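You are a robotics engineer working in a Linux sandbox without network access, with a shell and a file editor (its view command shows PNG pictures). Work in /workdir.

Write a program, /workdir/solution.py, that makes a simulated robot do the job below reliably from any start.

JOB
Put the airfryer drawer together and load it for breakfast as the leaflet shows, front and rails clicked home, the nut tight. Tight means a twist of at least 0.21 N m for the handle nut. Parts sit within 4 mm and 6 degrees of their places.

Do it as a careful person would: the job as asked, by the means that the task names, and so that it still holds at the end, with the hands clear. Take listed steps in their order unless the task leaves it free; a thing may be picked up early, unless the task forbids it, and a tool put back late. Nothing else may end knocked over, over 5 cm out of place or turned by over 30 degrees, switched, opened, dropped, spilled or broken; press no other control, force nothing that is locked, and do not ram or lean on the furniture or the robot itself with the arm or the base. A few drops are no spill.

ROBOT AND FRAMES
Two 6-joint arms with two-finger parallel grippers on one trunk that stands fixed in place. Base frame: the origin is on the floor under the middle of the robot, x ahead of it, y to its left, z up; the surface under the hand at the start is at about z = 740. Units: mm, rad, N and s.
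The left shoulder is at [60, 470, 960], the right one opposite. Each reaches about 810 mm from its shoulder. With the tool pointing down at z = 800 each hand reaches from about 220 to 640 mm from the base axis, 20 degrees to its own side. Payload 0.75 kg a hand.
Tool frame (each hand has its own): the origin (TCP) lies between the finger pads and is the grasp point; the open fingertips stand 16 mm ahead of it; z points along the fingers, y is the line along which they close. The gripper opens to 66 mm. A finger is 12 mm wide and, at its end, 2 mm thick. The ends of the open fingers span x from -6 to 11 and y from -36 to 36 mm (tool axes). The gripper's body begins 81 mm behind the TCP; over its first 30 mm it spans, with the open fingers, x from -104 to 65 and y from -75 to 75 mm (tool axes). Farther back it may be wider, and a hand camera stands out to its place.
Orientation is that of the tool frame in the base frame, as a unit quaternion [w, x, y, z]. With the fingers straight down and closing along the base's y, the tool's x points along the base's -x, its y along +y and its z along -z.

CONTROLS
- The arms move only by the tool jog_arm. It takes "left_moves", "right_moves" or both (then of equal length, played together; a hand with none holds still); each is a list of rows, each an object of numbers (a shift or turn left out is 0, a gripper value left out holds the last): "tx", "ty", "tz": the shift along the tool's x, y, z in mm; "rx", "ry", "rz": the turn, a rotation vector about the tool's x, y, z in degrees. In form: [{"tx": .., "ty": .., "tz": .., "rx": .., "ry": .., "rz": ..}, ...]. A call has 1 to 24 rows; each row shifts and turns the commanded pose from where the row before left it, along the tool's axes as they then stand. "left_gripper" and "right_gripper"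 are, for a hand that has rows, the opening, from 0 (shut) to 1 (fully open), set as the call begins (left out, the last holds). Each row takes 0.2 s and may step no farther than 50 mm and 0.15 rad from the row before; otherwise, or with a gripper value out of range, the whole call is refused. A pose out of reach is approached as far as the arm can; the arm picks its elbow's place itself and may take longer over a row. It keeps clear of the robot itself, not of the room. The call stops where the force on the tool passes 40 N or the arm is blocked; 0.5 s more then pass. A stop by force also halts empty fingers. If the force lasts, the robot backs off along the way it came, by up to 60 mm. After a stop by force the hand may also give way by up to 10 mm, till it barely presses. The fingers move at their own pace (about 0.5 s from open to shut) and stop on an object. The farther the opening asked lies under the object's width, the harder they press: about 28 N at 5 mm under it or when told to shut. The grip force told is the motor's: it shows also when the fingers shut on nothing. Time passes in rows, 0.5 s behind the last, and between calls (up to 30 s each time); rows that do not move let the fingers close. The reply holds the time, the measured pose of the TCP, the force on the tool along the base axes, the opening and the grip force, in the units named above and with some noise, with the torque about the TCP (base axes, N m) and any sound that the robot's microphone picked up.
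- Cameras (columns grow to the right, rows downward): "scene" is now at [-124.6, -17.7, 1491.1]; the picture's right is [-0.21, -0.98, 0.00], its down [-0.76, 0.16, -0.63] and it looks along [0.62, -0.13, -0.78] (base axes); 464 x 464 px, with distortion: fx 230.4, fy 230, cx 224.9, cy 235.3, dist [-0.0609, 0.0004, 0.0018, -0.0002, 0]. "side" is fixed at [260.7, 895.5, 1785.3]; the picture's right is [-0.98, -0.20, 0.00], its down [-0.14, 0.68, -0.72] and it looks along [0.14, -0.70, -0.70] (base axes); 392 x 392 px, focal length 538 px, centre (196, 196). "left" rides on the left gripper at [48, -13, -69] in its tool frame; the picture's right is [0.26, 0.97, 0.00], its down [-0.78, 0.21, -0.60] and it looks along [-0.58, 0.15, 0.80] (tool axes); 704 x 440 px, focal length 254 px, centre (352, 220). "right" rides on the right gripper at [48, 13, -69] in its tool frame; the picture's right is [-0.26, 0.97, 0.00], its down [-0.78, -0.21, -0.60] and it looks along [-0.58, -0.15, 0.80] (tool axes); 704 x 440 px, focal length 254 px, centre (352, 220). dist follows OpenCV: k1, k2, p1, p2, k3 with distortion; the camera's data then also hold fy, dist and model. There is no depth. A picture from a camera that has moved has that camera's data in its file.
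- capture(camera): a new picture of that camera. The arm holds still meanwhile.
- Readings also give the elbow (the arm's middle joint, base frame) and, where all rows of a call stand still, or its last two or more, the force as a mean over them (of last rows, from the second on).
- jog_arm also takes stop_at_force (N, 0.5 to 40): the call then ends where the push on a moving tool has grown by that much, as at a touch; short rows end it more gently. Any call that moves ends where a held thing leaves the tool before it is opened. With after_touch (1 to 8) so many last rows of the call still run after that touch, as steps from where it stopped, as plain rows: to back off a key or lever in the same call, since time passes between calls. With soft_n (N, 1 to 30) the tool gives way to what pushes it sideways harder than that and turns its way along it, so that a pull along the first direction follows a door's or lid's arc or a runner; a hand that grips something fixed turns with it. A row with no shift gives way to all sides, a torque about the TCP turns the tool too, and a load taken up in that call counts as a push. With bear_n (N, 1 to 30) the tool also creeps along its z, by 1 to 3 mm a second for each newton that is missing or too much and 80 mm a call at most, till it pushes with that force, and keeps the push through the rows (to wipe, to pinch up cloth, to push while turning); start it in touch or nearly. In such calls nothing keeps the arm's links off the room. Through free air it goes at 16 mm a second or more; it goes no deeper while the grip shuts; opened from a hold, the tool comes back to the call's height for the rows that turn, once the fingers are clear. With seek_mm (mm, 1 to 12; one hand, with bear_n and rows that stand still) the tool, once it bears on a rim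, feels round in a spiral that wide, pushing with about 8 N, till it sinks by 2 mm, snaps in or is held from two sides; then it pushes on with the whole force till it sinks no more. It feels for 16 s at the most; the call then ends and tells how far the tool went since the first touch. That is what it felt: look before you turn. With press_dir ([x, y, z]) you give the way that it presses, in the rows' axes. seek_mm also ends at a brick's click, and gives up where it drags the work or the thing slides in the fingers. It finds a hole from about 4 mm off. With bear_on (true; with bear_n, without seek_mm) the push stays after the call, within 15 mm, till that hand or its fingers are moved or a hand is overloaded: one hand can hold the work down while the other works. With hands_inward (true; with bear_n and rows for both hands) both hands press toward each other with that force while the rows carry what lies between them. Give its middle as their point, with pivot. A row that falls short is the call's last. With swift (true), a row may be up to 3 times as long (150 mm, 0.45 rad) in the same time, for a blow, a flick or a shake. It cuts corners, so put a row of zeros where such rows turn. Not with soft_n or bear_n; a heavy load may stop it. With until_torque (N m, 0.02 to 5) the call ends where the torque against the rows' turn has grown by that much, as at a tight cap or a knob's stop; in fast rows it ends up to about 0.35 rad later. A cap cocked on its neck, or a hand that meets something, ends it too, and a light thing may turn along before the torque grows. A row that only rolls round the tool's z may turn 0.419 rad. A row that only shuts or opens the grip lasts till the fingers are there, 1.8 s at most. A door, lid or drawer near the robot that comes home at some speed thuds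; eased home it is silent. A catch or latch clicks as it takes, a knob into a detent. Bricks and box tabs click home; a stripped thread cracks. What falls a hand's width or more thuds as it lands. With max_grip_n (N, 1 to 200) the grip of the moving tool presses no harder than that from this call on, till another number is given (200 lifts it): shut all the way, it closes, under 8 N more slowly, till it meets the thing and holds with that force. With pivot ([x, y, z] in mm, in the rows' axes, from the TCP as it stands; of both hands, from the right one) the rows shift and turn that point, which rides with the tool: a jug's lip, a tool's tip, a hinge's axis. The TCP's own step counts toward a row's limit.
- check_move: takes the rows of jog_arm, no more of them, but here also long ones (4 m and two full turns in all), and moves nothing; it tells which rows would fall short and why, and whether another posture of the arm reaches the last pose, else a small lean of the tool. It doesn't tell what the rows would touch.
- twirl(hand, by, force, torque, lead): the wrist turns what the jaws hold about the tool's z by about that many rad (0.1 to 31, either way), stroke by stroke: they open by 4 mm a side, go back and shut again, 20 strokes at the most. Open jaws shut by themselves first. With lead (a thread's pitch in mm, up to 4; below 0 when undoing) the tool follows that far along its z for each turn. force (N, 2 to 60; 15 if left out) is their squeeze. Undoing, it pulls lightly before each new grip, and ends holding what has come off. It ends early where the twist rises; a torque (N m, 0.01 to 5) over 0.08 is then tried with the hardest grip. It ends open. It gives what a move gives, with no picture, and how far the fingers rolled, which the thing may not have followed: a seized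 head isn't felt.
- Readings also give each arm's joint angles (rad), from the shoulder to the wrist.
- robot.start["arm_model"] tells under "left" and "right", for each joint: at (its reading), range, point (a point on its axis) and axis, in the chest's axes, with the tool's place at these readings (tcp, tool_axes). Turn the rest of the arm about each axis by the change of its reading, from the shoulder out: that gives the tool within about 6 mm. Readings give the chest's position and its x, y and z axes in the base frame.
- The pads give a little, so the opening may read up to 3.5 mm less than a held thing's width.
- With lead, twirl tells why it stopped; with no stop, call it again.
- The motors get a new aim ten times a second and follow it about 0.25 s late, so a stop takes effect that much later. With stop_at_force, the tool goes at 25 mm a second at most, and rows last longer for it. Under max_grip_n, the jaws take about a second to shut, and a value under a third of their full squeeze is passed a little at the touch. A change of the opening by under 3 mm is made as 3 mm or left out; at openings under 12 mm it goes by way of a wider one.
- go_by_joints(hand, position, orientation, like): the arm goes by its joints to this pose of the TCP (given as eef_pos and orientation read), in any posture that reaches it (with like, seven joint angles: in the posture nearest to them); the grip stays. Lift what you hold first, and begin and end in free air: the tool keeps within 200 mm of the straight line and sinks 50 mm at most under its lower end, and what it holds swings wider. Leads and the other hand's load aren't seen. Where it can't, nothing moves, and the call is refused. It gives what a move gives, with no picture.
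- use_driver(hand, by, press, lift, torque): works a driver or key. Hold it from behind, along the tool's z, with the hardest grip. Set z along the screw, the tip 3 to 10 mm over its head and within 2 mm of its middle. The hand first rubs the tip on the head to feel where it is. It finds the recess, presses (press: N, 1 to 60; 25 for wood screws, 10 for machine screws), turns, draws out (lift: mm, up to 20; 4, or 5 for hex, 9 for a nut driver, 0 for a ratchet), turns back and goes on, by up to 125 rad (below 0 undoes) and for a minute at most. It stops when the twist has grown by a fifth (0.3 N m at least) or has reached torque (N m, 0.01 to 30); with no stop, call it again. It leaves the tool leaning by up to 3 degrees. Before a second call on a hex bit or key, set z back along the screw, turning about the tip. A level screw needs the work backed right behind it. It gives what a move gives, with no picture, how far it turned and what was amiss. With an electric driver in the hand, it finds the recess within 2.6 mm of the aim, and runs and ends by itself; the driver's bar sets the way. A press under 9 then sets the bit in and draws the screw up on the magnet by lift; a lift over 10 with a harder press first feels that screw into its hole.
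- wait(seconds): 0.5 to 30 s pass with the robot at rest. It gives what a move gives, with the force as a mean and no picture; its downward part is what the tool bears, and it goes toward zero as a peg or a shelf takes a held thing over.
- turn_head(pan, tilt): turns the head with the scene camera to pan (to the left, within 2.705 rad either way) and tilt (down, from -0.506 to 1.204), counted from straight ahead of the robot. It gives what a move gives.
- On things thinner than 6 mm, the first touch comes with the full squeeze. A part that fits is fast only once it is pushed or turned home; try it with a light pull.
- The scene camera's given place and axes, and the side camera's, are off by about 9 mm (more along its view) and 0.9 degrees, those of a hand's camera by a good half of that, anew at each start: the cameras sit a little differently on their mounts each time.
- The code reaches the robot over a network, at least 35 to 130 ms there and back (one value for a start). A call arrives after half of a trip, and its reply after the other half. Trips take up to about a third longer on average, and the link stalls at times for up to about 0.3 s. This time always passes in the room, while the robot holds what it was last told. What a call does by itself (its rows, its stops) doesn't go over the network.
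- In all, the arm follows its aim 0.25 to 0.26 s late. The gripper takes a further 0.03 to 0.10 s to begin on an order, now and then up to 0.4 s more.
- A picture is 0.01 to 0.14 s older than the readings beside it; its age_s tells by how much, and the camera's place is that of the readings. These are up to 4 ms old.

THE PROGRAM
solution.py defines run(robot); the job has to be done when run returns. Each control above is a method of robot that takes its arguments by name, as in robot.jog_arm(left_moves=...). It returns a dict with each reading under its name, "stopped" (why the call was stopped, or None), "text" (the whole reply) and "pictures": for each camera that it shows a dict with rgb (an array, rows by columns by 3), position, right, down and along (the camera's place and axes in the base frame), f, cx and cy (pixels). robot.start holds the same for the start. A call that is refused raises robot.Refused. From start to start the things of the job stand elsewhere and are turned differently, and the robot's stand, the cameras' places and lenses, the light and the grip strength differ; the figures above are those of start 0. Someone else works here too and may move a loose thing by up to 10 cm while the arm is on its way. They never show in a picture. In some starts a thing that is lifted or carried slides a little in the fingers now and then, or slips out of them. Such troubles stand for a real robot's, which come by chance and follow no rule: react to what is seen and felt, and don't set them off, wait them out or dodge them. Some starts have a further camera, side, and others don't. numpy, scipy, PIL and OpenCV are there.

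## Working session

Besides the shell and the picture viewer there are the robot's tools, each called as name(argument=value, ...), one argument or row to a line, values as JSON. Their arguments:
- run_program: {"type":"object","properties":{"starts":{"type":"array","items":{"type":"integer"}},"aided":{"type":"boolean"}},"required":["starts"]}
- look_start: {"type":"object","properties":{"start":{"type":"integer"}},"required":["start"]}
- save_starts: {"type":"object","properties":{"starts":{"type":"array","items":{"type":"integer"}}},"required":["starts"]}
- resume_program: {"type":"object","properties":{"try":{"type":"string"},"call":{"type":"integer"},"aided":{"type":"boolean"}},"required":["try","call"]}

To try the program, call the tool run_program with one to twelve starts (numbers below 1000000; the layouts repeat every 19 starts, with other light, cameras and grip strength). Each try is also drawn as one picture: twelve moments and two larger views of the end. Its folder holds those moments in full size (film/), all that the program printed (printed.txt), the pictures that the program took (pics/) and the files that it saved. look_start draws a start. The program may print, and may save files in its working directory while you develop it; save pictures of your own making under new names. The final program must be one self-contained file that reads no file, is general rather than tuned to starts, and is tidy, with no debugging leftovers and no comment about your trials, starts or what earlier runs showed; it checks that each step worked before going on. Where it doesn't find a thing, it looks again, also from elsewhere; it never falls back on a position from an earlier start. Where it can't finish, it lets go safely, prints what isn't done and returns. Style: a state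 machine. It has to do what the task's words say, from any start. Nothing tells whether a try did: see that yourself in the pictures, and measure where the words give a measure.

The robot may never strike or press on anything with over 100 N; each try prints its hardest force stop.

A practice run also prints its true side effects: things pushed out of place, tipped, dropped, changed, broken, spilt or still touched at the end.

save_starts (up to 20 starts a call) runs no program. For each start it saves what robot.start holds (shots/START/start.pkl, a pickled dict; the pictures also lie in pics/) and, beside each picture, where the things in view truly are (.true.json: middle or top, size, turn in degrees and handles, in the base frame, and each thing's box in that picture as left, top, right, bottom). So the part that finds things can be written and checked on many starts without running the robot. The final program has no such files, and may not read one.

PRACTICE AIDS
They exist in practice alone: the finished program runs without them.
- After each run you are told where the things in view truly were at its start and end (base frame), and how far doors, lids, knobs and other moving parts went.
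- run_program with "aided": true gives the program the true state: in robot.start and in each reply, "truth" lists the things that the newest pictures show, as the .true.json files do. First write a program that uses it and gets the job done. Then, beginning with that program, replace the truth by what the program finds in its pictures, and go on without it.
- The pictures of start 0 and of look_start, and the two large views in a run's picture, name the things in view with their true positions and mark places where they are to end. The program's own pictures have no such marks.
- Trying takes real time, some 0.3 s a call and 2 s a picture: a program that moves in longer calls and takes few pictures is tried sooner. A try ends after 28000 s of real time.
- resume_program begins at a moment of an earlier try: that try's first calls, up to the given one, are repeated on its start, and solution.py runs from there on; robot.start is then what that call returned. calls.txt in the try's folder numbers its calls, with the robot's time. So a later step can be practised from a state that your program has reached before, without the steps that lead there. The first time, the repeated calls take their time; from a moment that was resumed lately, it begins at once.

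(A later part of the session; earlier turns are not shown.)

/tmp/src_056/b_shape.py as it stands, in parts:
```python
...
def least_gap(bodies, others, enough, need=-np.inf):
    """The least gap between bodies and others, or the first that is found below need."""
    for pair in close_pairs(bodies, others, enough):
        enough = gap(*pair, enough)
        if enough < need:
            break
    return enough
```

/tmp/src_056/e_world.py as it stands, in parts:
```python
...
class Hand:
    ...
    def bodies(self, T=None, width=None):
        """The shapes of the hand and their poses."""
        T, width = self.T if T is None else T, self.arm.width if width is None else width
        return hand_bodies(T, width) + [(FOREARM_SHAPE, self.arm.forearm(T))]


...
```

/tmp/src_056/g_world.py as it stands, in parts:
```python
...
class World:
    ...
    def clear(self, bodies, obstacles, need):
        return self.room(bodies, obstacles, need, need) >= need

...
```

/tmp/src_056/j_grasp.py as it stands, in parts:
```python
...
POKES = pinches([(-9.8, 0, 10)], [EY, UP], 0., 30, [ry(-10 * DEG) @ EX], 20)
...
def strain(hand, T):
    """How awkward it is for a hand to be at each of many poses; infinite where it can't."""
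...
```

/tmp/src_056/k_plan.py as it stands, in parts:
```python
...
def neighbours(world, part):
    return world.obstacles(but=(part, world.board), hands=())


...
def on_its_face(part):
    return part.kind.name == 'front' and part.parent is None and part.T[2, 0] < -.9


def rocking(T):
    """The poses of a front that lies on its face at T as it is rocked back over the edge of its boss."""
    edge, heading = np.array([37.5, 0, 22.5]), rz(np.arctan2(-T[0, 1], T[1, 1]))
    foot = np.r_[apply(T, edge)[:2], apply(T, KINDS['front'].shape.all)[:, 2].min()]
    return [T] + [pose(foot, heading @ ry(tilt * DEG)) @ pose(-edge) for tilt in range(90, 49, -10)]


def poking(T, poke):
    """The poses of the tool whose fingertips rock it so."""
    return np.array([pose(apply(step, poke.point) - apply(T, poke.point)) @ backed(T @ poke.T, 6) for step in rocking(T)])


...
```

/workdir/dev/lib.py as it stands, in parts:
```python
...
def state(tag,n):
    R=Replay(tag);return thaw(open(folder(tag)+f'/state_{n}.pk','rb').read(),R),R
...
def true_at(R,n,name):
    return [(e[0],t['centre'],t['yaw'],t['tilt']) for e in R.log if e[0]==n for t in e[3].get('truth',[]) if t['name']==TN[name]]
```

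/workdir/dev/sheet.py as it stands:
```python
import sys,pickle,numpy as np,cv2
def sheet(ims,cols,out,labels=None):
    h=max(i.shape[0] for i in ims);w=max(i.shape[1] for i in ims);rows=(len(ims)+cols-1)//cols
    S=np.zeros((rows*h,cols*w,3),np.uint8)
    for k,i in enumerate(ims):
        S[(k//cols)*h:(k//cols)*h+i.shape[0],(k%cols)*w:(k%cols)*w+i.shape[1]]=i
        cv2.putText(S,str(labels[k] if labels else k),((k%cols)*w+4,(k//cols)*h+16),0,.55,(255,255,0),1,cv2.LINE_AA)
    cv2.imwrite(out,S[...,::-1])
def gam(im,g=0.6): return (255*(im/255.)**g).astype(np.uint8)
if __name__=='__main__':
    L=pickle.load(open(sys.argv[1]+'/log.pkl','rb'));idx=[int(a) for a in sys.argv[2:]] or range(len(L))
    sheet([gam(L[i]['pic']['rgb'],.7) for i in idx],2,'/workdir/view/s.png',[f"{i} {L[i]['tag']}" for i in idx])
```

```bash
cd /workdir/src; cat m_job.py
```

```text
# ---------------------------------------------------------------- the job

SURVEY = ((130, -10, 460), (330, -20, 340), (90, -90, 330), (90, 90, 360))
MOST_STEPS, MOST_TROUBLES, MOST_SEARCHES, MOST_MISSES, MOST_PECKS, MOST_DRAGS = 900, 50, 6, 2, 4, 8
MOST_STROKES, MOST_STRAIGHTENINGS, MOST_DEAD_ENDS = 180, 2, 7


class Job:
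    """The job as a state machine: each state is a method that does one step, checks it, and names the next."""

    def __init__(self, robot):
        self.world = World(robot)
        left, right = (Worker(self.world, hand) for hand in self.world.hands.values())
        left.mate, right.mate = right, left
        self.workers = {left.hand: left, right.hand: right}
        self.state, self.plan, self.way, self.fixed, self.arranged = self.get_ready, None, None, [self.world.board], False
        self.active, self.nut_way, self.twists, self.reluctance = None, 0, [], FIRST_DRAG
        self.steps = self.troubles = self.surveys = self.drags = self.pecks = self.strokes = self.straightenings = self.inspections = 0

    def step(self):
        """Whatever goes wrong in a step, the hands get clear and the job is taken up anew."""
        self.steps += 1
        try:
            self.state = self.state()
        except Exception as trouble:
            self.troubles += 1
            print(f'{self.state.__name__}: {trouble}')
            self.state = self.recover
        if self.state and (self.steps > MOST_STEPS or self.troubles > MOST_TROUBLES):
            self.state = self.finish

    @property
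    def holder(self):
        return next((worker for worker in self.workers.values() if worker.hand.held), None)

    def nearest(self, place):
        """The hands that hold nothing, the one nearer to a place first."""
        free = [worker for worker in self.workers.values() if not worker.hand.held]
        return sorted(free, key=lambda worker: np.linalg.norm(worker.arm.shoulder - place))

    def loose_parts(self):
        return [part for part in self.world.parts if part.parent is None]

    # finding the parts

    def get_ready(self):
        """Takes the hands aside, and lets each camera learn its place from the fingers."""
        world = self.world
        try_seats(world)
        for worker in self.workers.values():
            worker.park()
        for hand in world.hands.values():
            for width, fitter, subject in ((30., acquire, world), (OPEN, fit, world.known)):
                hand.arm.grip(width)
                fitter(subject, world.take(hand), {hand: finger_edges(hand.arm.width, hand.camera.local[:3, 3])})
        picture = world.take()
        find_board(world, picture)
        take_stock(world, picture, [world.pan, world.front, world.nut, *world.moulds, *world.spits])
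        return self.survey

    def survey(self):
        """Each hand looks over its half of the board, from other places each time."""
        world = self.world
        scatter, self.surveys = min(90., 45. * self.surveys), self.surveys + 1
        for worker in self.nearest(CENTRE):
            worker.mate.park()
            for x, y, distance in SURVEY:
                B, (dx, dy) = world.board.T, world.rng.uniform(-scatter, scatter, 2)
                if worker.face(apply(B, (worker.arm.sign * x + dx, y + dy, 10)), distance, (90, 78, 66, 54), B[:3, 0]):
                    take_stock(world, world.take(worker.hand), self.loose_parts())
        return self.find_ledge if world.pan.found else self.decide

    def find_ledge(self):
        """Looks down beside the ends of the pan until it is plain which of them has the ledge."""
        world = self.world
        for end in (150, -150, 200, -200):
            if world.pan.votes >= 2:
                break
            place = apply(world.pan.T, (end, 0, 10))
            worker = self.nearest(place)[0]
            worker.mate.park()
            if worker.face(place, 300):
                take_stock(world, world.take(worker.hand), [])
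        return self.decide

    def search(self):
        """Looks for a part where it was last, with one hand and then the other, and else all over the board."""
        world, part = self.world, self.wanted()
        part.searches += 1
        workers = self.nearest(part.middle)
        if part.best is None or part.searches > len(workers):
            part.found = part.doubted = False
            return self.survey
        worker, place = workers[part.searches - 1], np.r_[part.middle[:2], BOARD_TOP + 20]
        worker.mate.park()
        if worker.face(place, 240 + part.shape.radius, (90, 78, 66, 54)):
            worker.look()
            take_white(world, worker.picture)
            part.doubted = False
            share = worker.share(part)
            part.found = bool(find(world, worker.picture, part, place, 220, max(FAIR, share + .02))) or share > FAIR
            if not part.found and part.seat and np.linalg.norm((place - part.seat.T[:3, 3])[:2]) < 100:
                try_poses(world, worker.picture, part, [part.seat.T], doubt=lambda *_: spread(3., 2.), parent=part.seat.base, plain=.3)
        return self.decide

    def wanted(self):
        """A part that has to be looked for: one that isn't needed yet is sought less long."""
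        for part in self.world.parts:
            if part.found and not part.doubted:
                part.searches = 0
            elif part.searches < (MOST_SEARCHES if part in (self.world.pan, self.next_part()) else 3):
                return part
        return None

    def next_part(self):
        return next((part for part in self.world.leaflet if not part.seated), None)

    # choosing the next step

    def decide(self):
        world, part, self.active = self.world, self.next_part(), None
        if self.wanted():
            return self.search
        if not world.pan.found:
            return self.finish
        if self.holder:
            return self.think_again
        if not self.arranged:
            return self.arrange
        if world.nut.seated and not world.nut_tight and self.strokes < MOST_STROKES:
            return self.reach_nut
        if part is None:
            return self.inspect
        if not part.found:
            return self.finish
        self.plan = plan_fitting(world, part) or plan_making_room(world, part)
        if self.plan is None:
            if part.stuck >= MOST_DEAD_ENDS:
                return self.finish
            self.arranged, part.stuck, part.doubted = False, part.stuck + 1, part.parent is None
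            raise Trouble(f'there is no way to put the {part.name} in')
        return self.fetch

    def think_again(self):
        """Plans anew for a part that is still held after some trouble; if it keeps missing, it is taken afresh."""
        world, part = self.world, self.holder.hand.held
        fitting = self.arranged and part is self.next_part() and part.misses < MOST_MISSES
        self.plan = plan_fitting(world, part) if fitting else None
        self.plan = self.plan or plan_clearing(world, part, [world.pan.T] if self.arranged else self.way)
        if self.plan is None:
            raise Trouble(f'there is no place for the {part.name}')
        return self.deliver

    def arrange(self):
        """Clears the way of the pan, and drags it to where both hands can work in it. A part that it hems in is freed first."""
        world = self.world
        stuck = [part for part in self.loose_parts() if part.found and part.stuck == 1]
        hemmed = [part for part in stuck if hems_in(world.pan.T, part) and self.drags < MOST_DRAGS]
        self.way, blockers = plan_drag(world, self.fixed, self.reluctance, *hemmed[:1])
        self.reluctance = FIRST_DRAG
        blockers += [part for part in stuck if not hemmed and hems_in(self.way[-1], part)]
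        if blockers:
            plans = (plan_clearing(world, part, self.way) for part in blockers if part.detours < 3)
            self.plan = next(filter(None, plans), None)
            if self.plan:
                return self.fetch
            blockers[0].stuck += 1
            if blockers[0].stuck > 1:
                self.fixed.append(blockers[0])
            return self.arrange
        if len(self.way) > 1 and self.drags < MOST_DRAGS:
            return self.drag
        if hemmed:
            hemmed[0].stuck += 1
            return self.arrange
        self.arranged, self.fixed = True, [world.board]
        world.share_out()
        return self.decide

    def drag(self):
        pan = self.world.pan
        hand, grasp, poses = plan_pull(self.world, self.way)
        worker = self.active = self.workers[hand]
        worker.mate.park()
        self.drags += 1
        if worker.approach(pan, grasp, pan.T) and not self.wanted():
            worker.close_on(pan, grasp)
            worker.drag(poses)
            worker.put_down()
            pan.doubted = True
        return self.decide

    # taking a part to its place

    def fetch(self):
        plan, worker = self.plan, self.workers[self.plan.hand]
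        worker.mate.park()
        if not worker.approach(plan.part, plan.grasp, plan.start):
            return self.decide
        self.active = worker
        part, seat = plan.part, plan.part.seat
        if plan.grasp in POKES:
            worker.rock_back(part, plan.grasp)
            return self.decide
        nearly_home = plan.final and not plan.second and part.parent and apart(part.T, seat.T) < 12 and seat.height(part) < 4.5
        worker.close_on(part, plan.grasp)
        self.world.rig.clicked = False
        if nearly_home and seat.push:
            worker.mate.watch(part, seat.base)
            worker.look_both()
            return self.push_home
        if nearly_home and not seat.feel:
            part.shifts, self.pecks = part.shifts + 1, 0
            return self.set_right
        worker.rise()
        return self.deliver

    def deliver(self):
        self.active = self.holder
        return self.hand_over if self.plan.second else self.fit_in if self.plan.final else self.set_down

    def hand_over(self):
        plan, giver = self.plan, self.holder
        taker = giver.mate
        taker.park()
        giver.carry(plan.meeting)
        self.active = taker
        taker.approach(plan.part, plan.second, plan.part.T)
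        taker.close_on(plan.part, plan.second)
        giver.arm.grip(giver.hand.grasp.opening)
        giver.hand.held = giver.hand.grasp = plan.second = None
        plan.hand = taker.hand
        giver.withdraw(45.)
        giver.park()
        taker.check_hold()
        return self.deliver

    def set_down(self):
        """The front is top-heavy toward its boss, so it is set down leaning a little the other way."""
        worker, part = self.holder, self.plan.part
        target = self.plan.target @ pose(R=ry(-2 * DEG * (part is self.world.front)))
        worker.carry(lifted(target, 25))
        worker.line_up(lambda: lifted(target, 10), 3., 2)
        worker.lower(lifted(target, -1.5))
        worker.put_down()
        part.detours, part.misses, part.stuck = part.detours + 1, 0, 0
        worker.spot(part)
        return self.decide

    def fit_in(self):
        """Brings the held part over its seat, with the other hand's camera on it where its own doesn't show enough."""
        world, worker, part = self.world, self.holder, self.plan.part
        seat = part.seat
        part.misses += 1
        if worker.reaches_seat():
            worker.carry(seat.T @ seat.waiting)
        if not worker.reaches_seat():
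            part.misses = MOST_MISSES
            raise Trouble(f'the seat is out of reach as the {part.name} is held')
        if part is world.front or vagueness(world, worker.picture, part, seat.base) > seat.play + .1:
            worker.mate.watch(part, seat.base)
            worker.look_both()
        if world.pan.doubted:
            raise Trouble('the pan is not where it was')
        self.pecks = 0
        return self.insert

    def insert(self):
        """Lines the part up and lowers it into its seat. If it is held up, it tries again, and at last feels for the way in."""
        worker, part = self.holder, self.plan.part
        seat = part.seat
        self.pecks += 1
        for height in np.arange(seat.entry + 5, 20, -25) if seat.entry > 40 else (seat.entry + 5,):
            if worker.line_up(lambda: lifted(seat.T, height), seat.play) > 4 and seat.height(part) > seat.caught:
                raise Trouble(f'the {part.name} does not come into line with its seat')
        self.world.rig.clicked = False
        worker.sink()
        if seat.height(part) > seat.caught and seat.feel and self.pecks > 1:
            worker.press(seat.push or 6., seek_mm=seat.feel)
        if seat.height(part) < seat.caught:
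            return self.push_home if seat.push else self.set_right if seat.base is self.world.pan else self.release
        if self.pecks >= MOST_PECKS:
            raise Trouble(f'the {part.name} does not find the way into its seat')
        worker.advance(lifted(worker.hand.T, seat.entry + 4 - seat.height(part)), 4.)
        return self.insert

    def push_home(self):
        """Presses the part until it clicks. If no click is heard, a light pull tells whether it is fast all the same.
        The fingers would slide on a rail's sides in a harder push; for that it is taken anew by its comb."""
        world, worker, part = self.world, self.holder, self.plan.part
        bears = worker.hand.grasp.bears
        sliding = part in world.rails and not bears
        for harder in (0.,) if sliding else (0., 3., 5.):
            for _ in range(1 + sliding):
                if not world.rig.clicked and worker.perched():
                    worker.edge_over()
            if not world.rig.clicked:
                worker.press(part.seat.push + harder + 6 * bears)
        if not world.rig.clicked and sliding and not worker.perched():
            part.seat.costs = part.seat.costs + [8 * (not grasp.bears) for grasp in GRASPS['rail']]
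            return self.release
        part.fast = world.rig.clicked or (not sliding and worker.holds_fast())
        if not part.fast:
            raise Trouble(f'the {part.name} did not click home')
        return self.release

    def set_right(self):
        """Takes up the play that the plate and the spits have in their seats; the more tries, the more of it is granted.
        A hand that holds the plate sees too little of the pan, so it goes by its readings."""
        worker, part = self.holder, self.plan.part
        seat = part.seat
        if np.hypot(*seat.offset(part)[:2, 3]) < 1.2 + .2 * self.pecks or self.pecks > MOST_PECKS:
            return self.release
        self.pecks += 1
        if part is self.world.plate:
            worker.come_to(worker.tool_for(lifted(seat.T, seat.height(part) + .5)), .7)
        else:
            worker.line_up(lambda: lifted(seat.T, 2.), 1., 2)
            worker.sink()
        return self.set_right

    def release(self):
        worker, part = self.holder, self.plan.part
        seat, T = part.seat, worker.let_go()
        local, sigma = (seat.local, spread(.3, .3)) if part.fast else (inv(seat.base.T) @ T, spread(1.5, 2.))
        if seat.base is self.world.front:
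            local[:2, 3], sigma[:2] = seat.local[:2, 3], .5
        part.put(local, sigma, seat.base)
        worker.withdraw()
        return self.check

    def check(self):
        """Sees whether the part sits in its place, now that the hand is off it."""
        world, worker, part = self.world, self.workers[self.plan.hand], self.plan.part
        if part in world.moulds:
            world.plate.loosen(spread((1., 1., 0), (0, 0, .5)))
        worker.look_both()
        if worker.share(part) < .5:
            worker.spot(part)
        if part is world.plate:
            return self.gauge
        part.seated = self.sits(part)
        if not part.seated:
            raise Trouble(f'the {part.name} does not sit in its place')
        if part in world.moulds and all(mould.seated for mould in world.moulds):
            world.plate.shifts = 0
            return self.gauge
        return self.decide

    def gauge(self):
        """Tells from above whether the plate lies in the middle of the pan, and again once the moulds may have shifted it."""
        world, worker = self.world, self.nearest(self.world.pan.middle)[0]
        world.plate.seated = False
        worker.mate.park()
        worker.look_into_pan(3.)
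        world.plate.seated = self.sits(world.plate)
        return self.decide

    def sits(self, part):
        """The handle droops until its nut is tight, and the nut begins above its place. The plate counts with its moulds."""
        world = self.world
        if part.seat.push:
            return part.fast
        part.turn_like(part.seat.T)
        shift = part.middle - apply(part.seat.T, part.kind.middle)
        turn = np.linalg.norm(rotvec(part.seat.offset(part)[:3, :3])) / DEG
        if part in (world.handle, world.nut):
            return np.linalg.norm(shift) < 8 and turn < 12
        riders = [mould.middle - mould.seat.goal[:3, 3] for mould in world.moulds if mould.parent is part and mould.seated]
        limit = min(3.8, 2.2 + .4 * part.shifts + 1.6 * part.seated)
        return max(np.hypot(*each[:2]) for each in [shift] + riders) < limit and abs(shift[2]) < 4.5 and turn < 5

    # the nut

    def reach_nut(self):
        """Puts the fingers of the hand that is best placed about the nut."""
        grips = nut_grips(self.world.nut.seat.T)
        options = [(cost, worker, way) for hand, worker in self.workers.items() for way, cost in enumerate(strain(hand, grips))]
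        _, worker, way = min(options, key=lambda option: option[0])
        self.active, self.nut_way, self.twists = worker, way, []
        worker.mate.park()
        worker.arm.grip(NUT_OPENING)
        worker.travel(backed(worker.nut_grip(way), 45))
        worker.look()
        worker.come_to(backed(worker.nut_grip(way), 25), 1.)
        worker.advance(worker.nut_grip(way), 5.)
        return self.run_down

    def run_down(self):
        """Runs the nut down with light strokes; a firm one after every few tells whether it is down."""
        worker, way, nut = self.active, self.nut_way, self.world.nut
        worker.centre_on_nut(way)
        twists = [worker.stroke(way, firm) for firm in (False, False, False, False, True)]
        self.strokes += len(twists)
        down = nut.seat.height(nut) < -2.5 and (twists[-1] > .15 or np.median(twists) > .1)
        if down and self.handle_askew(3.8 * DEG):
            return self.slacken
        return self.pull_up if down or self.strokes > MOST_STROKES - 40 else self.run_down

    def handle_askew(self, limit):
        return abs(yaw_of(self.world.handle.local)) > limit and self.straightenings < MOST_STRAIGHTENINGS

    def slacken(self):
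        """Frees a handle that the nut has dragged askew."""
        self.straightenings += 1
        for _ in range(3):
            self.active.centre_on_nut(self.nut_way)
            self.active.stroke_back()
        self.active.withdraw()
        return self.straighten

    def straighten(self):
        handle = self.world.handle
        options = [(cost + grasp.cost, worker, grasp) for hand, worker in self.workers.items()
                   for cost, grasp in zip(takes(self.world, handle, hand)[0], GRASPS['handle']) if grasp in HANDLE_END]
        cost, worker, grasp = min(options, key=lambda option: option[0])
        if np.isfinite(cost):
            self.active = worker
            worker.mate.park()
            worker.approach(handle, grasp, handle.T)
            worker.draw_straight(grasp)
        return self.decide

    def pull_up(self):
        """Goes on with firm strokes until the nut has borne its twist in a row of them."""
        worker, world = self.active, self.world
        worker.centre_on_nut(self.nut_way)
        if self.handle_askew(4.3 * DEG):
            return self.slacken
        self.twists.append(worker.stroke(self.nut_way, True))
        self.strokes += 1
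        world.nut_tight = len(self.twists) >= 14 and np.median(self.twists[-7:]) > NUT_TIGHT
        if not world.nut_tight and self.strokes < MOST_STROKES:
            return self.pull_up
        worker.withdraw()
        self.arranged, self.reluctance = False, SECOND_DRAG - 2
        return self.decide

    # the end, and trouble

    def inspect(self):
        """Looks over the loaded drawer from above, and takes up again what doesn't sit in its place."""
        world, worker = self.world, self.nearest(self.world.pan.middle)[0]
        worker.mate.park()
        self.inspections += 1
        for spit in world.spits:
            spit.loosen(spread((1., 3., .5), .5))
        worker.look_into_pan(1.)
        for part in (world.plate, *world.moulds, *world.spits):
            if part in worker.seen and worker.seen[part].amount > 25:
                part.doubted = worker.share(part) < .4
                part.seated = self.sits(part) and not part.doubted
        return self.decide if self.next_part() and self.inspections < 4 else self.finish

    def recover(self):
        """Gets the hands clear of whatever they were at; a part that is still held stays so."""
        for worker in self.workers.values():
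            if worker is self.active or (self.active and worker.watching):
                worker.hand.shunned.append(worker.hand.T)
        self.active = None
        for worker in self.workers.values():
            hand = worker.hand
            if hand.held is self.world.pan:
                worker.put_down()
                self.world.pan.doubted = True
            elif hand.held:
                worker.check_hold()
                worker.rise(or_leave=True)
            elif not self.world.clear(hand.bodies(), self.world.obstacles(but=[hand]), 25):
                worker.withdraw(50.)
        return self.decide

    def finish(self):
        """Sets down what is still held, takes the hands clear, and tells what isn't done."""
        world = self.world
        for worker in self.workers.values():
            if worker.hand.held:
                    self.plan = plan_clearing(world, worker.hand.held, [world.pan.T])
                    if self.plan and not self.plan.second:
                        self.set_down()
                if worker.hand.held:
                    worker.feel_down()
                    worker.put_down()
                worker.park()
        left = [part.name for part in world.leaflet if not part.seated] + ['tightening the nut'] * (not world.nut_tight)
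        print('Not done: ' + ', '.join(left) if left else 'The drawer is put together and loaded.')
        return None


def run(robot):
    job = Job(robot)
    while job.state:
        job.step()
```

```bash
cd /workdir/src; cat l_hands.py
```

```text
# ---------------------------------------------------------------- taking parts and setting them down

STANDOFF, NUT_SWING, NUT_OPENING, NUT_TIGHT, NUT_LIMIT, HANDLE_LEAD = 85., 14 * DEG, 36., .24, .34, 1 * DEG


class Worker(Mover):
    """A hand that takes parts and sets them down, watching them through its camera."""

    def __init__(self, world, hand):
        super().__init__(world, hand)
        self.mate, self.picture, self.seen, self.watching, self.frictions = None, None, {}, False, []

    # looking

    def look(self, thorough=False):
        """Takes a picture and fits all things to it; a loose part that doesn't show where it should is doubted.
        A thorough look first tries whether the pan, or the other hand's load, fits better a little way off."""
        world = self.world
        self.picture = world.take(self.hand)
        self.seen = track(world, self.picture)
        if thorough:
            regain(world, self.picture, self.mate.hand, spread(6., 1.), .72)
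            regain(world, self.picture, world.pan, spread((6., 6., 1.), (.2, .2, 2.)), .7)
            self.seen = track(world, self.picture)
        for part in world.parts:
            sightings = [sighting for thing, sighting in self.seen.items() if thing is part or thing.rides_on(part)]
            amount = sum(sighting.amount for sighting in sightings)
            if part.parent is None and amount > 20:
                part.doubted = sum(each.share * each.amount for each in sightings) < (FAIR if part.doubted else .3) * amount

    def look_both(self):
        if self.mate.watching:
            self.mate.look(thorough=True)
        self.look(thorough=True)

    def look_into_pan(self, doubt):
        """Looks from above, where the pan shows all round, at a plate that may lie so far off."""
        world = self.world
        self.face(world.pan.middle, 300)
        for thing in (world.pan, world.plate):
            thing.loosen(doubt * spread((1., 1., 0), (0, 0, .5)))
        self.look(thorough=True)

    def share(self, thing):
        return self.seen[thing].share if thing in self.seen else 0.

    def spot(self, part):
        """Makes sure of a part before the hand; a loose one may have been moved."""
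        world = self.world
        self.look()
        if part.parent:
            sure = regain(world, self.picture, part, spread(4., 3.)) > .45
        else:
            take_white(world, self.picture)
            sure = find(world, self.picture, part, part.middle, 120, max(FAIR, self.share(part) + .02)) or self.share(part) > .5
        part.doubted = not sure
        if not sure:
            raise Trouble(f'the {part.name} is not where it was')
        if not part.carried:
            weigh_ends(world, self.picture, part)

    def watch(self, part, base):
        self.watching = super().watch(part, base)

    # going about

    def go_aside(self):
        self.watching = False
        return super().go_aside()

    def park(self):
        """Goes aside; if the other hand is in the way, that goes first."""
        if not (self.go_aside() or (self.mate.go_aside() and self.go_aside())):
            raise Trouble(f'the {self.arm.side} hand has no free way aside')

    def travel(self, T):
        """Goes through free air to a pose, by way of its place at the side if need be."""
        if not self.reach_one([self.joints(T)]):
            self.park()
            if not self.reach_one([self.joints(T)]):
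                self.hand.shunned.append(T)
                raise Trouble(f'the {self.arm.side} hand has no free way')

    # holding

    def pinches(self, grasp):
        return max(1., grasp.width - 5) < self.arm.width < grasp.width + 3

    def check_hold(self, doubt=1.):
        """Makes sure that the part is still in the fingers, and sees how it sits there."""
        hand, part = self.hand, self.hand.held
        lever, before = part.local[:3, 3] - PAD, self.share(part)
        part.loosen(hinged(doubt * spread((1., .3, 1.), (2., 3., 1.)), lever))
        hand.catch_up(.15)
        self.look()
        share = self.share(part)
        if share < max(.62, before - .05):
            share = regain(self.world, self.picture, part, hinged(spread((4., .4, 7.), (4., 10., 2.)), lever))
        if not self.pinches(hand.grasp) or share < .3:
            self.lose_hold()
            raise Trouble(f'the {part.name} has left the fingers')
        part.turn_like(hand.T @ inv(hand.grasp.T))

    def lose_hold(self):
        part = self.hand.held
        part.put(part.T, spread(4., 4.))
        part.found, part.votes, self.hand.held, self.hand.grasp = False, 0., None, None

    def approach(self, part, grasp, start):
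        """Goes before a part that was at start, and tells whether it still is."""
        self.arm.grip(grasp.opening)
        self.travel(backed(start @ grasp.take, STANDOFF))
        self.spot(part)
        part.turn_like(start)
        return apart(part.T, start) < 12

    def close_on(self, part, grasp):
        hand = self.hand
        self.advance(backed(part.T @ grasp.take, 25), 10.)
        self.look()
        if part in self.seen and self.share(part) < .3:
            part.doubted = True
            raise Trouble(f'the {part.name} is no longer before the fingers')
        self.come_to(backed(part.T @ grasp.take, 20), 1.)
        self.advance(part.T @ grasp.take, 5.)
        if not self.come_to(part.T @ grasp.take, 1.2, 2):
            raise Trouble(f'the fingers are held up beside the {part.name}')
        self.arm.grip(0, grasp.squeeze)
        if not self.pinches(grasp):
            self.arm.grip(grasp.opening)
            part.doubted = True
            raise Trouble(f'the fingers did not get the {part.name}')
        if part.parent is None:
            part.came_from = at_rest(self.world, part)
        local = inv(hand.T) @ part.T
        point, R = apply(local, grasp.point) * [1, 0, 1], rot(np.cross(local[:3, :3] @ grasp.T[:3, 1], EY)) @ local[:3, :3]
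        part.put(pose(point - R @ grasp.point, R), hinged(spread((1.5, .4, 1.5), (2., 3., 1.)), -R @ grasp.point), hand)
        hand.held, hand.grasp, part.seated, part.fast = part, grasp, False, False

    def advance(self, goal, step, settle=True):
        stopped = self.glide(goal, step, settle)
        if stopped:
            raise Trouble(f'the {self.arm.side} hand was stopped: {stopped}')

    def rise(self, or_leave=False):
        """Lifts the held part off what it lies on, or out of its seat. If it doesn't come, it may be left there."""
        part, start = self.hand.held, self.hand.T
        over_seat = part.seat.offset(part)[:3, 3]
        height = max(30., part.seat.entry + 15 - over_seat[2]) if np.linalg.norm(over_seat[:2]) < 30 else 30.
        stopped = self.glide(lifted(start, height), 6.)
        if stopped and or_leave and self.pinches(self.hand.grasp):
            self.feel_down()
            self.arm.grip(self.hand.grasp.release)
            self.lose_hold()
            self.world.pan.doubted = True
        if stopped:
            raise Trouble(f'the {self.arm.side} hand was stopped in lifting: {stopped}')
        self.check_hold()

    def drag(self, poses):
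        """Slides the held pan through poses in short steps, and leaves off if it strays from them."""
        world, pan = self.world, self.hand.held
        way = [at_rest(world, pan), *poses]
        steps = [blend(A, B, share) for A, B in zip(way, way[1:]) for share in np.linspace(0, 1, int(apart(A, B) / 21) + 2)[1:]]
        for k, T in enumerate(steps + steps[-1:] * 3):
            self.advance(self.towing(T), 7., settle=False)
            lever = pan.local[:3, 3] - PAD
            swivel = np.c_[hinged(spread(1., 1.), lever), hinged(5 * DEG, lever)[:, 3:] @ self.hand.T[2, :3]]
            pan.loosen(swivel)
            self.look()
            regain(world, self.picture, pan, swivel, .7)
            off = apart(at_rest(world, pan), T)
            if off > 24 or (off < 4 and k + 1 >= len(steps)):
                break

    def towing(self, T):
        """The tool's pose that takes the held pan to T. It swivels in the fingers, so they turn ahead by as much if they can."""
        hand, grasp = self.hand, self.hand.grasp
        swivel = rotvec(hand.T[:3, :3] @ (at_rest(self.world, hand.held) @ grasp.T)[:3, :3].T)[2]
        tools = np.array([lifted(T @ pose(grasp.point, rz(turn)) @ pose(-grasp.point) @ grasp.T, 1.)
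                          for turn in np.linspace(np.clip(swivel, -22 * DEG, 22 * DEG), 0, 5)])
        return tools[np.argmax(np.isfinite(strain(hand, tools)))]

    def tool_for(self, T):
        return T @ inv(self.hand.held.local)

    def reaches_seat(self):
        """Whether the arm can bring the part to its seat as it now sits in the fingers."""
        seat = self.hand.held.seat
        tools = [self.tool_for(lifted(seat.T, height)) for height in (0, seat.entry + 5)]
        return all(self.arm.reaches(T, self.hand.joints_for(T)) for T in tools)

    def carry(self, T):
        self.travel(self.tool_for(T))
        self.check_hold(.4)

    def line_up(self, target, within=1.2, tries=3):
        """Brings the held part to a pose that is told anew after each look; tells how far off it stays, its height counting less."""
        part = self.hand.held
        for _ in range(tries):
            free = self.come_to(self.tool_for(target()), .9 * within, 3)
            if self.mate.watching:
                self.mate.look()
            self.check_hold(.15)
            off = apart(lifted(part.T, .7 * (target()[2, 3] - part.T[2, 3])), target())
            if off < within or not free:
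                break
        return off if free else np.inf

    def lower(self, T):
        self.advance(self.tool_for(T), 3., settle=False)

    def sink(self):
        """Lowers the held part into its seat in short steps, until it stays behind. Once it is in, it draws a loose base along."""
        part = self.hand.held
        seat, bias = part.seat, self.arm.bias.copy()
        for height in np.arange(seat.height(part) - 3, -7, -3):
            self.lower(lifted(seat.T if height > seat.entry - 7 else seat.goal, height))
            behind = seat.height(part) - height
            if behind < 1.5:
                bias = self.arm.bias.copy()
            elif behind > 3.5:
                break
        self.arm.bias = bias
        self.touched(.5)

    def press(self, force, **how):
        self.arm.bear(force, self.hand.T[:3, :3].T @ -UP, **how)
        self.touched(1.)

    def perched(self):
        """If the held part is a rail with one end up on a lug of the pan, toward which end it slopes down; else 0."""
        part = self.hand.held
        offset = part.seat.offset(part)
        slope = rotvec(offset[:3, :3])[1] / DEG
        return np.sign(slope) * (part in self.world.rails and offset[2, 3] > 2 and abs(slope) > .7)

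    def edge_over(self):
        """Takes the weight off a perched rail, and slides it until its low end bears against the other lug."""
        rail, way, bias = self.hand.held, self.perched(), self.arm.bias.copy()
        offset = rail.seat.offset(rail)
        steps = [pose((along, 0, 3.), offset[:3, :3]) for along in np.linspace(offset[0, 3], 6 * way, 4)]
        for step in steps + [pose((5 * way, 0, 1.)), pose((4 * way, 0, -1.))]:
            self.lower(rail.seat.T @ step)
            self.arm.bias = bias.copy()
        self.touched(1.)

    def holds_fast(self):
        """Pulls lightly at the held part, and tells whether the pan comes along. If so, it sets them down again."""
        world, part, start, bias = self.world, self.hand.held, self.hand.T, self.arm.bias.copy()
        self.mate.watch(part, world.pan)
        self.look_both()
        self.glide(lifted(start, 15), 4.)
        self.arm.bias = bias.copy()
        watcher = self.mate if self.mate.watching else self
        regain(world, world.take(watcher.hand), world.pan, spread((3., 3., 7.), (2.5, 2.5, 1.)))
        fast = abs(part.seat.height(part)) < 5.5
        if fast:
            self.glide(start, 4.)
            self.arm.bias = bias
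        world.pan.put(at_rest(world, world.pan), resting_doubt(world, world.pan, world.pan.T))
        self.look_both()
        return fast

    def touched(self, share):
        """The held part has borne on its base, which may have given way; looks how they stand now."""
        world, base = self.world, self.hand.held.seat.base
        world.pan.loosen(share * spread((3., 3., 0), (0, 0, 1.5)))
        if base is world.plate:
            base.loosen(spread((2., 2., 0), (0, 0, 1.)))
            for mould in world.moulds:
                if mould.parent is base:
                    mould.loosen(spread((.7, .7, 0), 0))
        self.check_hold()
        if self.mate.watching:
            self.mate.look(thorough=True)

    def feel_down(self):
        """Lowers the held part until it meets something."""
        part = self.hand.held
        self.glide(lifted(self.hand.T, TABLE_TOP - apply(part.T, part.shape.all)[:, 2].min()), 4., False, stop_at_force=8.)

    def let_go(self):
        """Opens the fingers as far as they have room, and tells where the part was then. If they meet something, they ease off."""
        world, hand, grasp, part = self.world, self.hand, self.hand.grasp, self.hand.held
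        T, width = part.T, max(grasp.release, self.arm.width)
        near = world.obstacles(but=[hand]) + [(part.shape, T)] * (not grasp.inside)
        while width + 3 <= min(OPEN, grasp.width + (18 if grasp.inside else 30)) and all(
                world.clear(hand_bodies(backed(hand.T, way), width + 3), near, 2.5) for way in (0, 25, 50)):
            width += 3
        self.arm.grip(width)
        if self.arm.width < width - 3:
            self.arm.grip(max(self.arm.width - 4, grasp.width + 3))
        hand.held = hand.grasp = None
        hand.catch_up(.1)
        return T

    def put_down(self):
        """Leaves the held part standing where it is. The front tips easily, so it is let go by steps."""
        part = self.hand.held
        for spare in (4, 8, 12) if part is self.world.front else ():
            self.arm.grip(self.hand.grasp.width + spare)
        self.let_go()
        T = at_rest(self.world, part)
        part.put(T, resting_doubt(self.world, part, T))
        self.withdraw()

    def withdraw(self, way=60.):
        """Draws the fingers back; if they catch, it shuts them a little for that."""
        goal = backed(self.hand.T, way)
        if 'force' in (self.glide(goal, 10.) or ''):
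            self.world.pan.doubted = True
            self.arm.grip(self.arm.width - 4)
            self.advance(goal, 5.)

    def rock_back(self, front, poke):
        """Presses down the foot of a front that lies on its face, until it falls back to lean on its boss."""
        self.advance(backed(poking(front.T, poke)[0], 20), 10.)
        self.look()
        self.arm.grip(0, 10.)
        self.come_to(backed(poking(front.T, poke)[0], 12), 1.)
        front.doubted, front.detours = True, front.detours + 1
        for T in poking(front.T, poke):
            self.advance(T, 4., settle=False)
        self.advance(lifted(self.hand.T, 90), 10.)

    # turning the nut

    def centre_on_nut(self, way):
        """Looks at the nut, and puts the open fingers about it for a stroke."""
        world = self.world
        world.pan.loosen(spread((1.5, 1.5, .1), (.1, .1, .7)))
        world.nut.loosen(spread((.15, .15, .7), .3))
        world.handle.loosen(spread((.1, .1, .4), (.4, .8, 1.5)))
        self.look()
        if self.share(world.nut) < .55 and regain(world, self.picture, world.nut, spread((1.5, 1.5, 3.), 1.)) < .3:
            raise Trouble('the nut is not between the fingers')
        self.come_to(self.nut_grip(way), 1.)

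    def nut_grip(self, way):
        nut = self.world.nut
        return nut_grips(pose(nut.T[:3, 3], nut.seat.T[:3, :3]))[way] @ pose(R=rz(-NUT_SWING))

    def stroke(self, way, firm):
        """Turns the nut by one short stroke, and tells the twist that it bore. A light stroke slips on a nut that is down."""
        arm, swing = self.arm, 2 * NUT_SWING
        stopped = arm.roll(0, 200., 4, swing, 10, until_torque=NUT_LIMIT) if firm else arm.roll(0, 15., 5, swing, 2)
        if stopped:
            arm.grip(NUT_OPENING)
            self.centre_on_nut(way)
            return NUT_LIMIT * ('torque' in stopped)
        twist = arm.twist
        if arm.roll(NUT_OPENING, 200., 2, -swing, 2):
            raise Trouble('the fingers caught beside the nut')
        self.frictions.append(-arm.twist)
        return twist - np.mean(self.frictions)

    def stroke_back(self):
        for width, swing in ((NUT_OPENING, 2 * NUT_SWING), (0, -2 * NUT_SWING), (NUT_OPENING, 0)):
            if self.arm.roll(width, 200., 4, swing, 4):
                raise Trouble('the fingers caught in undoing the nut')

    def draw_straight(self, grasp):
        """Shuts the fingers about the end of the handle where that should be, a little ahead as the nut will take it along."""
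        world, handle = self.world, self.world.handle

        def turn():
            return handle.T @ pose(R=rz(HANDLE_LEAD - yaw_of(handle.local))) @ inv(handle.T)

        self.advance(backed(turn() @ handle.T @ grasp.T, 20), 10.)
        self.advance(turn() @ handle.T @ grasp.T, 5.)
        self.come_to(turn() @ handle.T @ grasp.T, 1.)
        self.arm.grip(0, 10.)
        for _ in range(3):
            world.pan.loosen(spread((1.5, 1.5, .1), (.1, .1, .7)))
            handle.loosen(spread((.7, .7, .4), (.8, .8, 3.)))
            self.look(thorough=True)
            if abs(HANDLE_LEAD - yaw_of(handle.local)) < 1.3 * DEG:
                break
            self.come_to(turn() @ self.hand.T, .8, 2)
        self.arm.grip(grasp.opening)
        self.withdraw()
```

```bash
cd /workdir/dev; cat lib.py; ls ../runs/056_start426 | head -80 | tr '\n' ' '; cat show.py
```

```text
import glob,sys,pickle,time,json
sys.path.insert(0,'/workdir/dev')
for _f in sorted(glob.glob('/workdir/src/*.py')): exec(compile(open(_f).read(),_f,'exec'),globals())
from sheet import sheet,gam
np.set_printoptions(precision=2,suppress=True,linewidth=170)
def overlay(w,pic,z=1,ctr=None,size=None,g=.7,fingers=False,things=None):
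    im=gam(pic.rgb,g);size=size or tuple(int(v*z) for v in pic.size);ctr=pic.size/2-.5 if ctr is None else ctr;o=np.array(size)/2-.5-z*np.array(ctr)
    im=cv2.warpAffine(im,np.array([[z,0,o[0]],[0,z,o[1]]],float),size,flags=cv2.INTER_CUBIC);C=inv(pic.camera.T)
    for t in (w.things if things is None else things):
        e=w.in_view(pic,t)
        if not len(e): continue
        for p in pic.project(apply(C@t.T,e.point)): cv2.circle(im,tuple(((p*z+o)*16).astype(int)),12,(0,255,0),-1,cv2.LINE_AA,4)
    if fingers:
        for h in w.hands.values():
            if h.camera is pic.camera:
                for s,T in h.bodies()[:2]:
                    X=apply(C@T,s.skin)
                    for p in pic.project(X[X[:,2]>5]): cv2.circle(im,tuple((np.clip(p*z+o,-99,3000)*16).astype(int)),12,(255,0,255),-1,cv2.LINE_AA,4)
    return im
exec(open('/workdir/dev/t_log.py').read())
np.set_printoptions(precision=2,suppress=True,linewidth=170)
def folder(tag): return sorted(glob.glob(f'/workdir/runs/*{tag}'))[-1]
def load(tag):
    f=open(folder(tag)+'/log.pk','rb');L=[]
    while True:
        try: L.append(pickle.load(f))
        except Exception: return L
def truth_of(start):
    out={}
    for c in ('scene','side','left','right'):
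        try: T=json.load(open(f'/workdir/shots/{start%19}/pics/000_{c}.true.json'))['things']
        except Exception: continue
        for t in T: out[t['name'],tuple(t['centre'])]=t
    return list(out.values())
class Replay:
    Refused=ValueError
    def __init__(s,tag): s.log=load(tag);s.start=s.log[0][3];s.k=0
    def set(s,r): s.r=dict(r,pictures={k:dict(v,rgb=cv2.imdecode(v['rgb'],1)) for k,v in r['pictures'].items()});return list(r['pictures'])[0]
    def until_capture(s,w):
        while True:
            s.k+=1
            if s.k>=len(s.log): return None
            n,c,a,r,S=s.log[s.k]
            if c=='capture': return s.set(r)
            for a in w.rig.arms.values(): a.read(r)
    def capture(s,camera): return s.r
    def captures(s): return [e[0] for e in s.log if e[1]=='capture']
    def at(s,n):
        """World as it was before capture n, and that picture."""
        e=[e for e in s.log if e[0]==n and e[1]=='capture'][0];s.job=thaw(e[4],s);w=s.job.world;name=s.set(e[3])
        return w,w.take(w.hands.get(name))
def state(tag,n):
    R=Replay(tag);return thaw(open(folder(tag)+f'/state_{n}.pk','rb').read(),R),R
def pp(T): return f'({T[0,3]:.0f},{T[1,3]:.0f},{yaw_of(T)/DEG:.0f})'
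def true_at(R,n,name):
    return [(e[0],t['centre'],t['yaw'],t['tilt']) for e in R.log if e[0]==n for t in e[3].get('truth',[]) if t['name']==TN[name]]
calls.txt film film.png log.pk pics printed.txt solution.py state_0.pk state_13.pk state_134.pk state_138.pk state_164.pk state_167.pk state_181.pk state_182.pk state_183.pk state_186.pk state_188.pk state_190.pk state_192.pk state_194.pk state_196.pk state_198.pk state_33.pk state_45.pk state_55.pk state_73.pk state_82.pk state_end.pk trace.txt """show.py tag n n ... : pictures with the state after tracking them (-b: before, -r raw, -z=part: zoom on the part)"""
from lib import *
a=[x for x in sys.argv[2:] if not x.startswith('-')];R=Replay(sys.argv[1]);C=R.captures();ims=[];lab=[]
Z=[x[3:] for x in sys.argv if x.startswith('-z=')]
if not a: print(C);sys.exit()
for n in map(int,a):
    n=max(c for c in C if c<=n);w,p=R.at(n)
    if '-b' not in sys.argv: seen=track(w,p);print(n,' '.join(f'{t.name}:{v.share:.2f}/{v.amount:.0f}' for t,v in seen.items()))
    things=[] if '-r' in sys.argv else None
    if Z:
        t=R.job.plan.part if Z[0]=='plan' else getattr(w,Z[0]);X=apply(inv(p.camera.T),t.middle);z=np.clip(130/(t.shape.radius*254/X[2]),1,4)
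        ims.append(overlay(w,p,z,p.project(X),(470,340),g=.6,things=things))
    else: ims.append(overlay(w,p,1.,g=.6,things=things))
    lab.append(n)
sheet(ims,3 if Z else 2,'/workdir/view/s.png',lab)
```

```bash
cd /workdir/dev; export OMP_NUM_THREADS=1 OPENBLAS_NUM_THREADS=1 PYTHONPATH=.:$PYTHONPATH; python3 show.py 056_start426 172 181 183 188 ; cat > /tmp/a.py <<'E'
from lib import *
job,R=state('056_start426',190);w=job.world;f=w.front
print(f.T, f.found, on_its_face(f), f.detours)
print(true_at(R,188,'front'))
near,end=neighbours(w,f),rocking(f.T)[-1]
print('gap end',least_gap([(f.shape,end)],near,6.,6.), 'gap now', least_gap([(f.shape,f.T)],near,6.,-20))
for t in w.things:
    if t is not f and t is not w.board and t.found: print(t.name, round(least_gap([(f.shape,end)],[(t.shape,t.T)],60.,-20),1), end='; ')
print()
for hand in w.hands.values():
    for poke in POKES:
        tools=poking(f.T,poke)
        print(hand.arm.side, round(poke.cost,1), round(strain(hand,tools).max(),1), all(w.clear(hand.bodies(T,0.),near,6.) for T in tools))
E
python3 /tmp/a.py
```

```text
172 board:0.86/23 pan:0.75/57 front:0.82/97 nut:0.85/14 spit:0.84/31 spit:0.84/14 spit:0.82/32
181 board:0.86/20 pan:0.80/43 front:0.82/95 spit:0.84/33 spit:0.84/21 spit:0.84/34
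183 board:0.84/52 pan:0.77/43 front:0.18/62 plate:0.84/16 teal mould:0.83/16 orange mould:0.79/8 orange mould:0.82/16 spit:0.85/37 spit:0.82/35 spit:0.82/37 spit:0.31/36 rail:0.85/43
188 board:0.85/70 pan:0.80/27 front:0.63/58 plate:0.83/8 nut:0.86/11 spit:0.85/30 spit:0.85/33 spit:0.85/36 spit:0.83/21 handle:0.78/32 rail:0.81/15 rail:0.84/19
[[  -0.     -1.      0.01  541.52]
 [  -0.26    0.01    0.96 -270.85]
 [  -0.96    0.     -0.26  797.2 ]
 [   0.      0.      0.      1.  ]] True True 0
[(188, [534.0, -233.0, 772.0], 89.0, 90)]
gap end -4.101264981301434 gap now 1.181096377752084
pan 60.0; plate 60.0; nut 60.0; teal mould 60.0; teal mould 60.0; orange mould 60.0; orange mould 60.0; spit -4.1; spit 57.1; spit 26.4; spit -10.1; handle 48.9; rail 0.6; rail 60.0; 
left 0.2 inf False
left 0.1 inf False
left 0.0 inf True
left 0.1 inf True
left 0.2 inf True
left 0.2 inf True
left 0.1 inf True
left 0.0 inf True
left 0.1 inf False
left 0.2 inf False
left 0.2 inf False
left 0.1 inf False
left 0.0 inf False
left 0.1 inf True
left 0.2 inf True
left 0.2 inf True
left 0.1 inf True
left 0.0 inf False
left 0.1 inf False
left 0.2 inf False
right 0.2 0.1 False
right 0.1 0.0 False
right 0.0 0.0 True
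right 0.1 0.1 True
right 0.2 0.5 True
right 0.2 0.8 True
right 0.1 0.5 True
right 0.0 0.3 True
right 0.1 0.3 False
right 0.2 0.2 False
right 0.2 0.1 False
right 0.1 0.0 False
right 0.0 0.0 False
right 0.1 0.4 True
right 0.2 inf True
right 0.2 inf True
right 0.1 1.0 True
right 0.0 0.7 False
right 0.1 0.6 False
right 0.2 0.5 False
```

View /workdir/view/s.png

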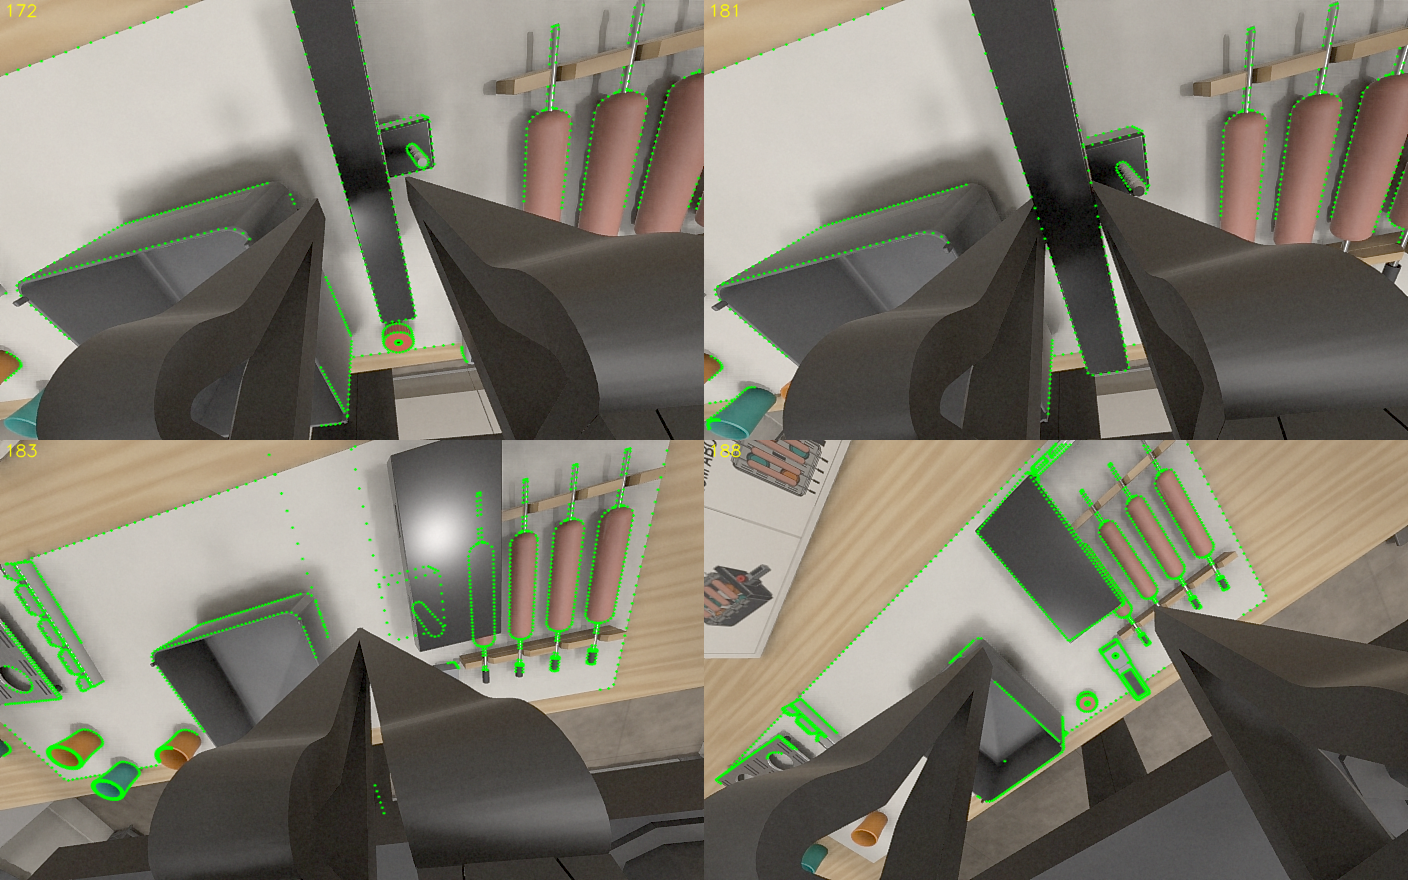

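```bash
cd /workdir/runs; for d in 04[5-9]_start* 05[0-6]_start*; do [ -f $d/trace.txt ] && grep -h "has left the fingers" $d/trace.txt | sed "s/^/$d /"; done | cut -c1-90; ls -d 04[5-9]_start* 05[0-6]_start* | wc -l; echo; cat 04[8-9]_start*/trace.txt 05[0-6]_start*/trace.txt | grep '!!' | sed 's/^\[[0-9]*\] !! //' | sed 's/teal //;s/orange //;s/left hand/X hand/g;s/right hand/X hand/g;s/row [0-9]*/row N/' | cut -c1-90 | sort | uniq -c | sort -rn | head -50
```

```text
045_start206 [92] !! recover: the rail has left the fingers
047_start310 [1117] !! recover: the spit has left the fingers
048_start330 [912] !! recover: the spit has left the fingers
049_start313 [67] !! fetch: the rail has left the fingers
049_start314 [1064] !! recover: the spit has left the fingers
050_start403 [1034] !! recover: the spit has left the fingers
050_start405 [1112] !! recover: the spit has left the fingers
050_start407 [274] !! recover: the handle has left the fingers
052_start413 [1225] !! recover: the spit has left the fingers
052_start414 [1111] !! recover: the spit has left the fingers
053_start427 [227] !! recover: the front has left the fingers
053_start427 [1172] !! recover: the spit has left the fingers
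053_start430 [74] !! fetch: the rail has left the fingers
053_start432 [142] !! recover: the front has left the fingers
053_start434 [48] !! recover: the front has left the fingers
053_start434 [1125] !! recover: the spit has left the fingers
054_start426 [164] !! recover: the front has left the fingers
054_start441 [140] !! recover: the front has left the fingers
056_start426 [183] !! recover: the front has left the fingers
94

     70 The drawer is put together and loaded.
     18 fetch: the X hand has no free way
     16 decide: there is no way to put the front in
     15 check: the rail does not sit in its place
      9 decide: there is no way to put the handle in
      8 recover: the spit has left the fingers
      8 push_home: the rail did not click home
      7 fit_in: the X hand was stopped on its way: stopped in row N (X hand): the held thing left 
      7 fetch: the X hand was stopped in lifting: stopped in row N (X hand): the held thing left t
      7 check: the plate does not sit in its place
      6 recover: the front has left the fingers
      6 decide: there is no way to put the rail in
      6 decide: there is no way to put the plate in
      5 survey: the X hand was stopped on its way: stopped in row N (X hand): the force on the too
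      5 push_home: the front did not click home
      4 check: the mould does not sit in its place
      3 fit_in: the pan is not where it was
      3 fetch: the mould is no longer before the fingers
      3 fetch: the front is no longer before the fingers
      3 drag: the X hand was stopped: stopped in row N (X hand): the force on the tool passed its 
      2 insert: the mould does not come into line with its seat
      2 insert: the front does not come into line with its seat
      2 fetch: the rail has left the fingers
      2 fetch: the handle is not where it was
      2 fetch: the fingers did not get the rail
      2 drag: the fingers did not get the pan
      1 straighten: the X hand was stopped: the pose is out of reach
      1 set_right: the X hand was stopped: stopped in row N (X hand): the held thing left the tool
      1 search: the X hand was stopped on its way: stopped in row N (X hand): the force on the too
      1 release: the X hand was stopped: stopped in row N (X hand): the force on the tool passed i
      1 recover: the handle has left the fingers
      1 recover: the X hand was stopped in lifting: stopped in row N (X hand): the held thing left
      1 insert: the spit does not come into line with its seat
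      1 insert: the mould does not find the way into its seat
      1 hand_over: the X hand was stopped on its way: stopped in row N (X hand): the held thing le
      1 fetch: the rail is no longer before the fingers
      1 fetch: the plate is no longer before the fingers
      1 fetch: the fingers did not get the handle
      1 fetch: the X hand was stopped on its way: stopped in row N (X hand): the force on the tool
      1 decide: there is no way to put the mould in
      1 check: the spit does not sit in its place
```

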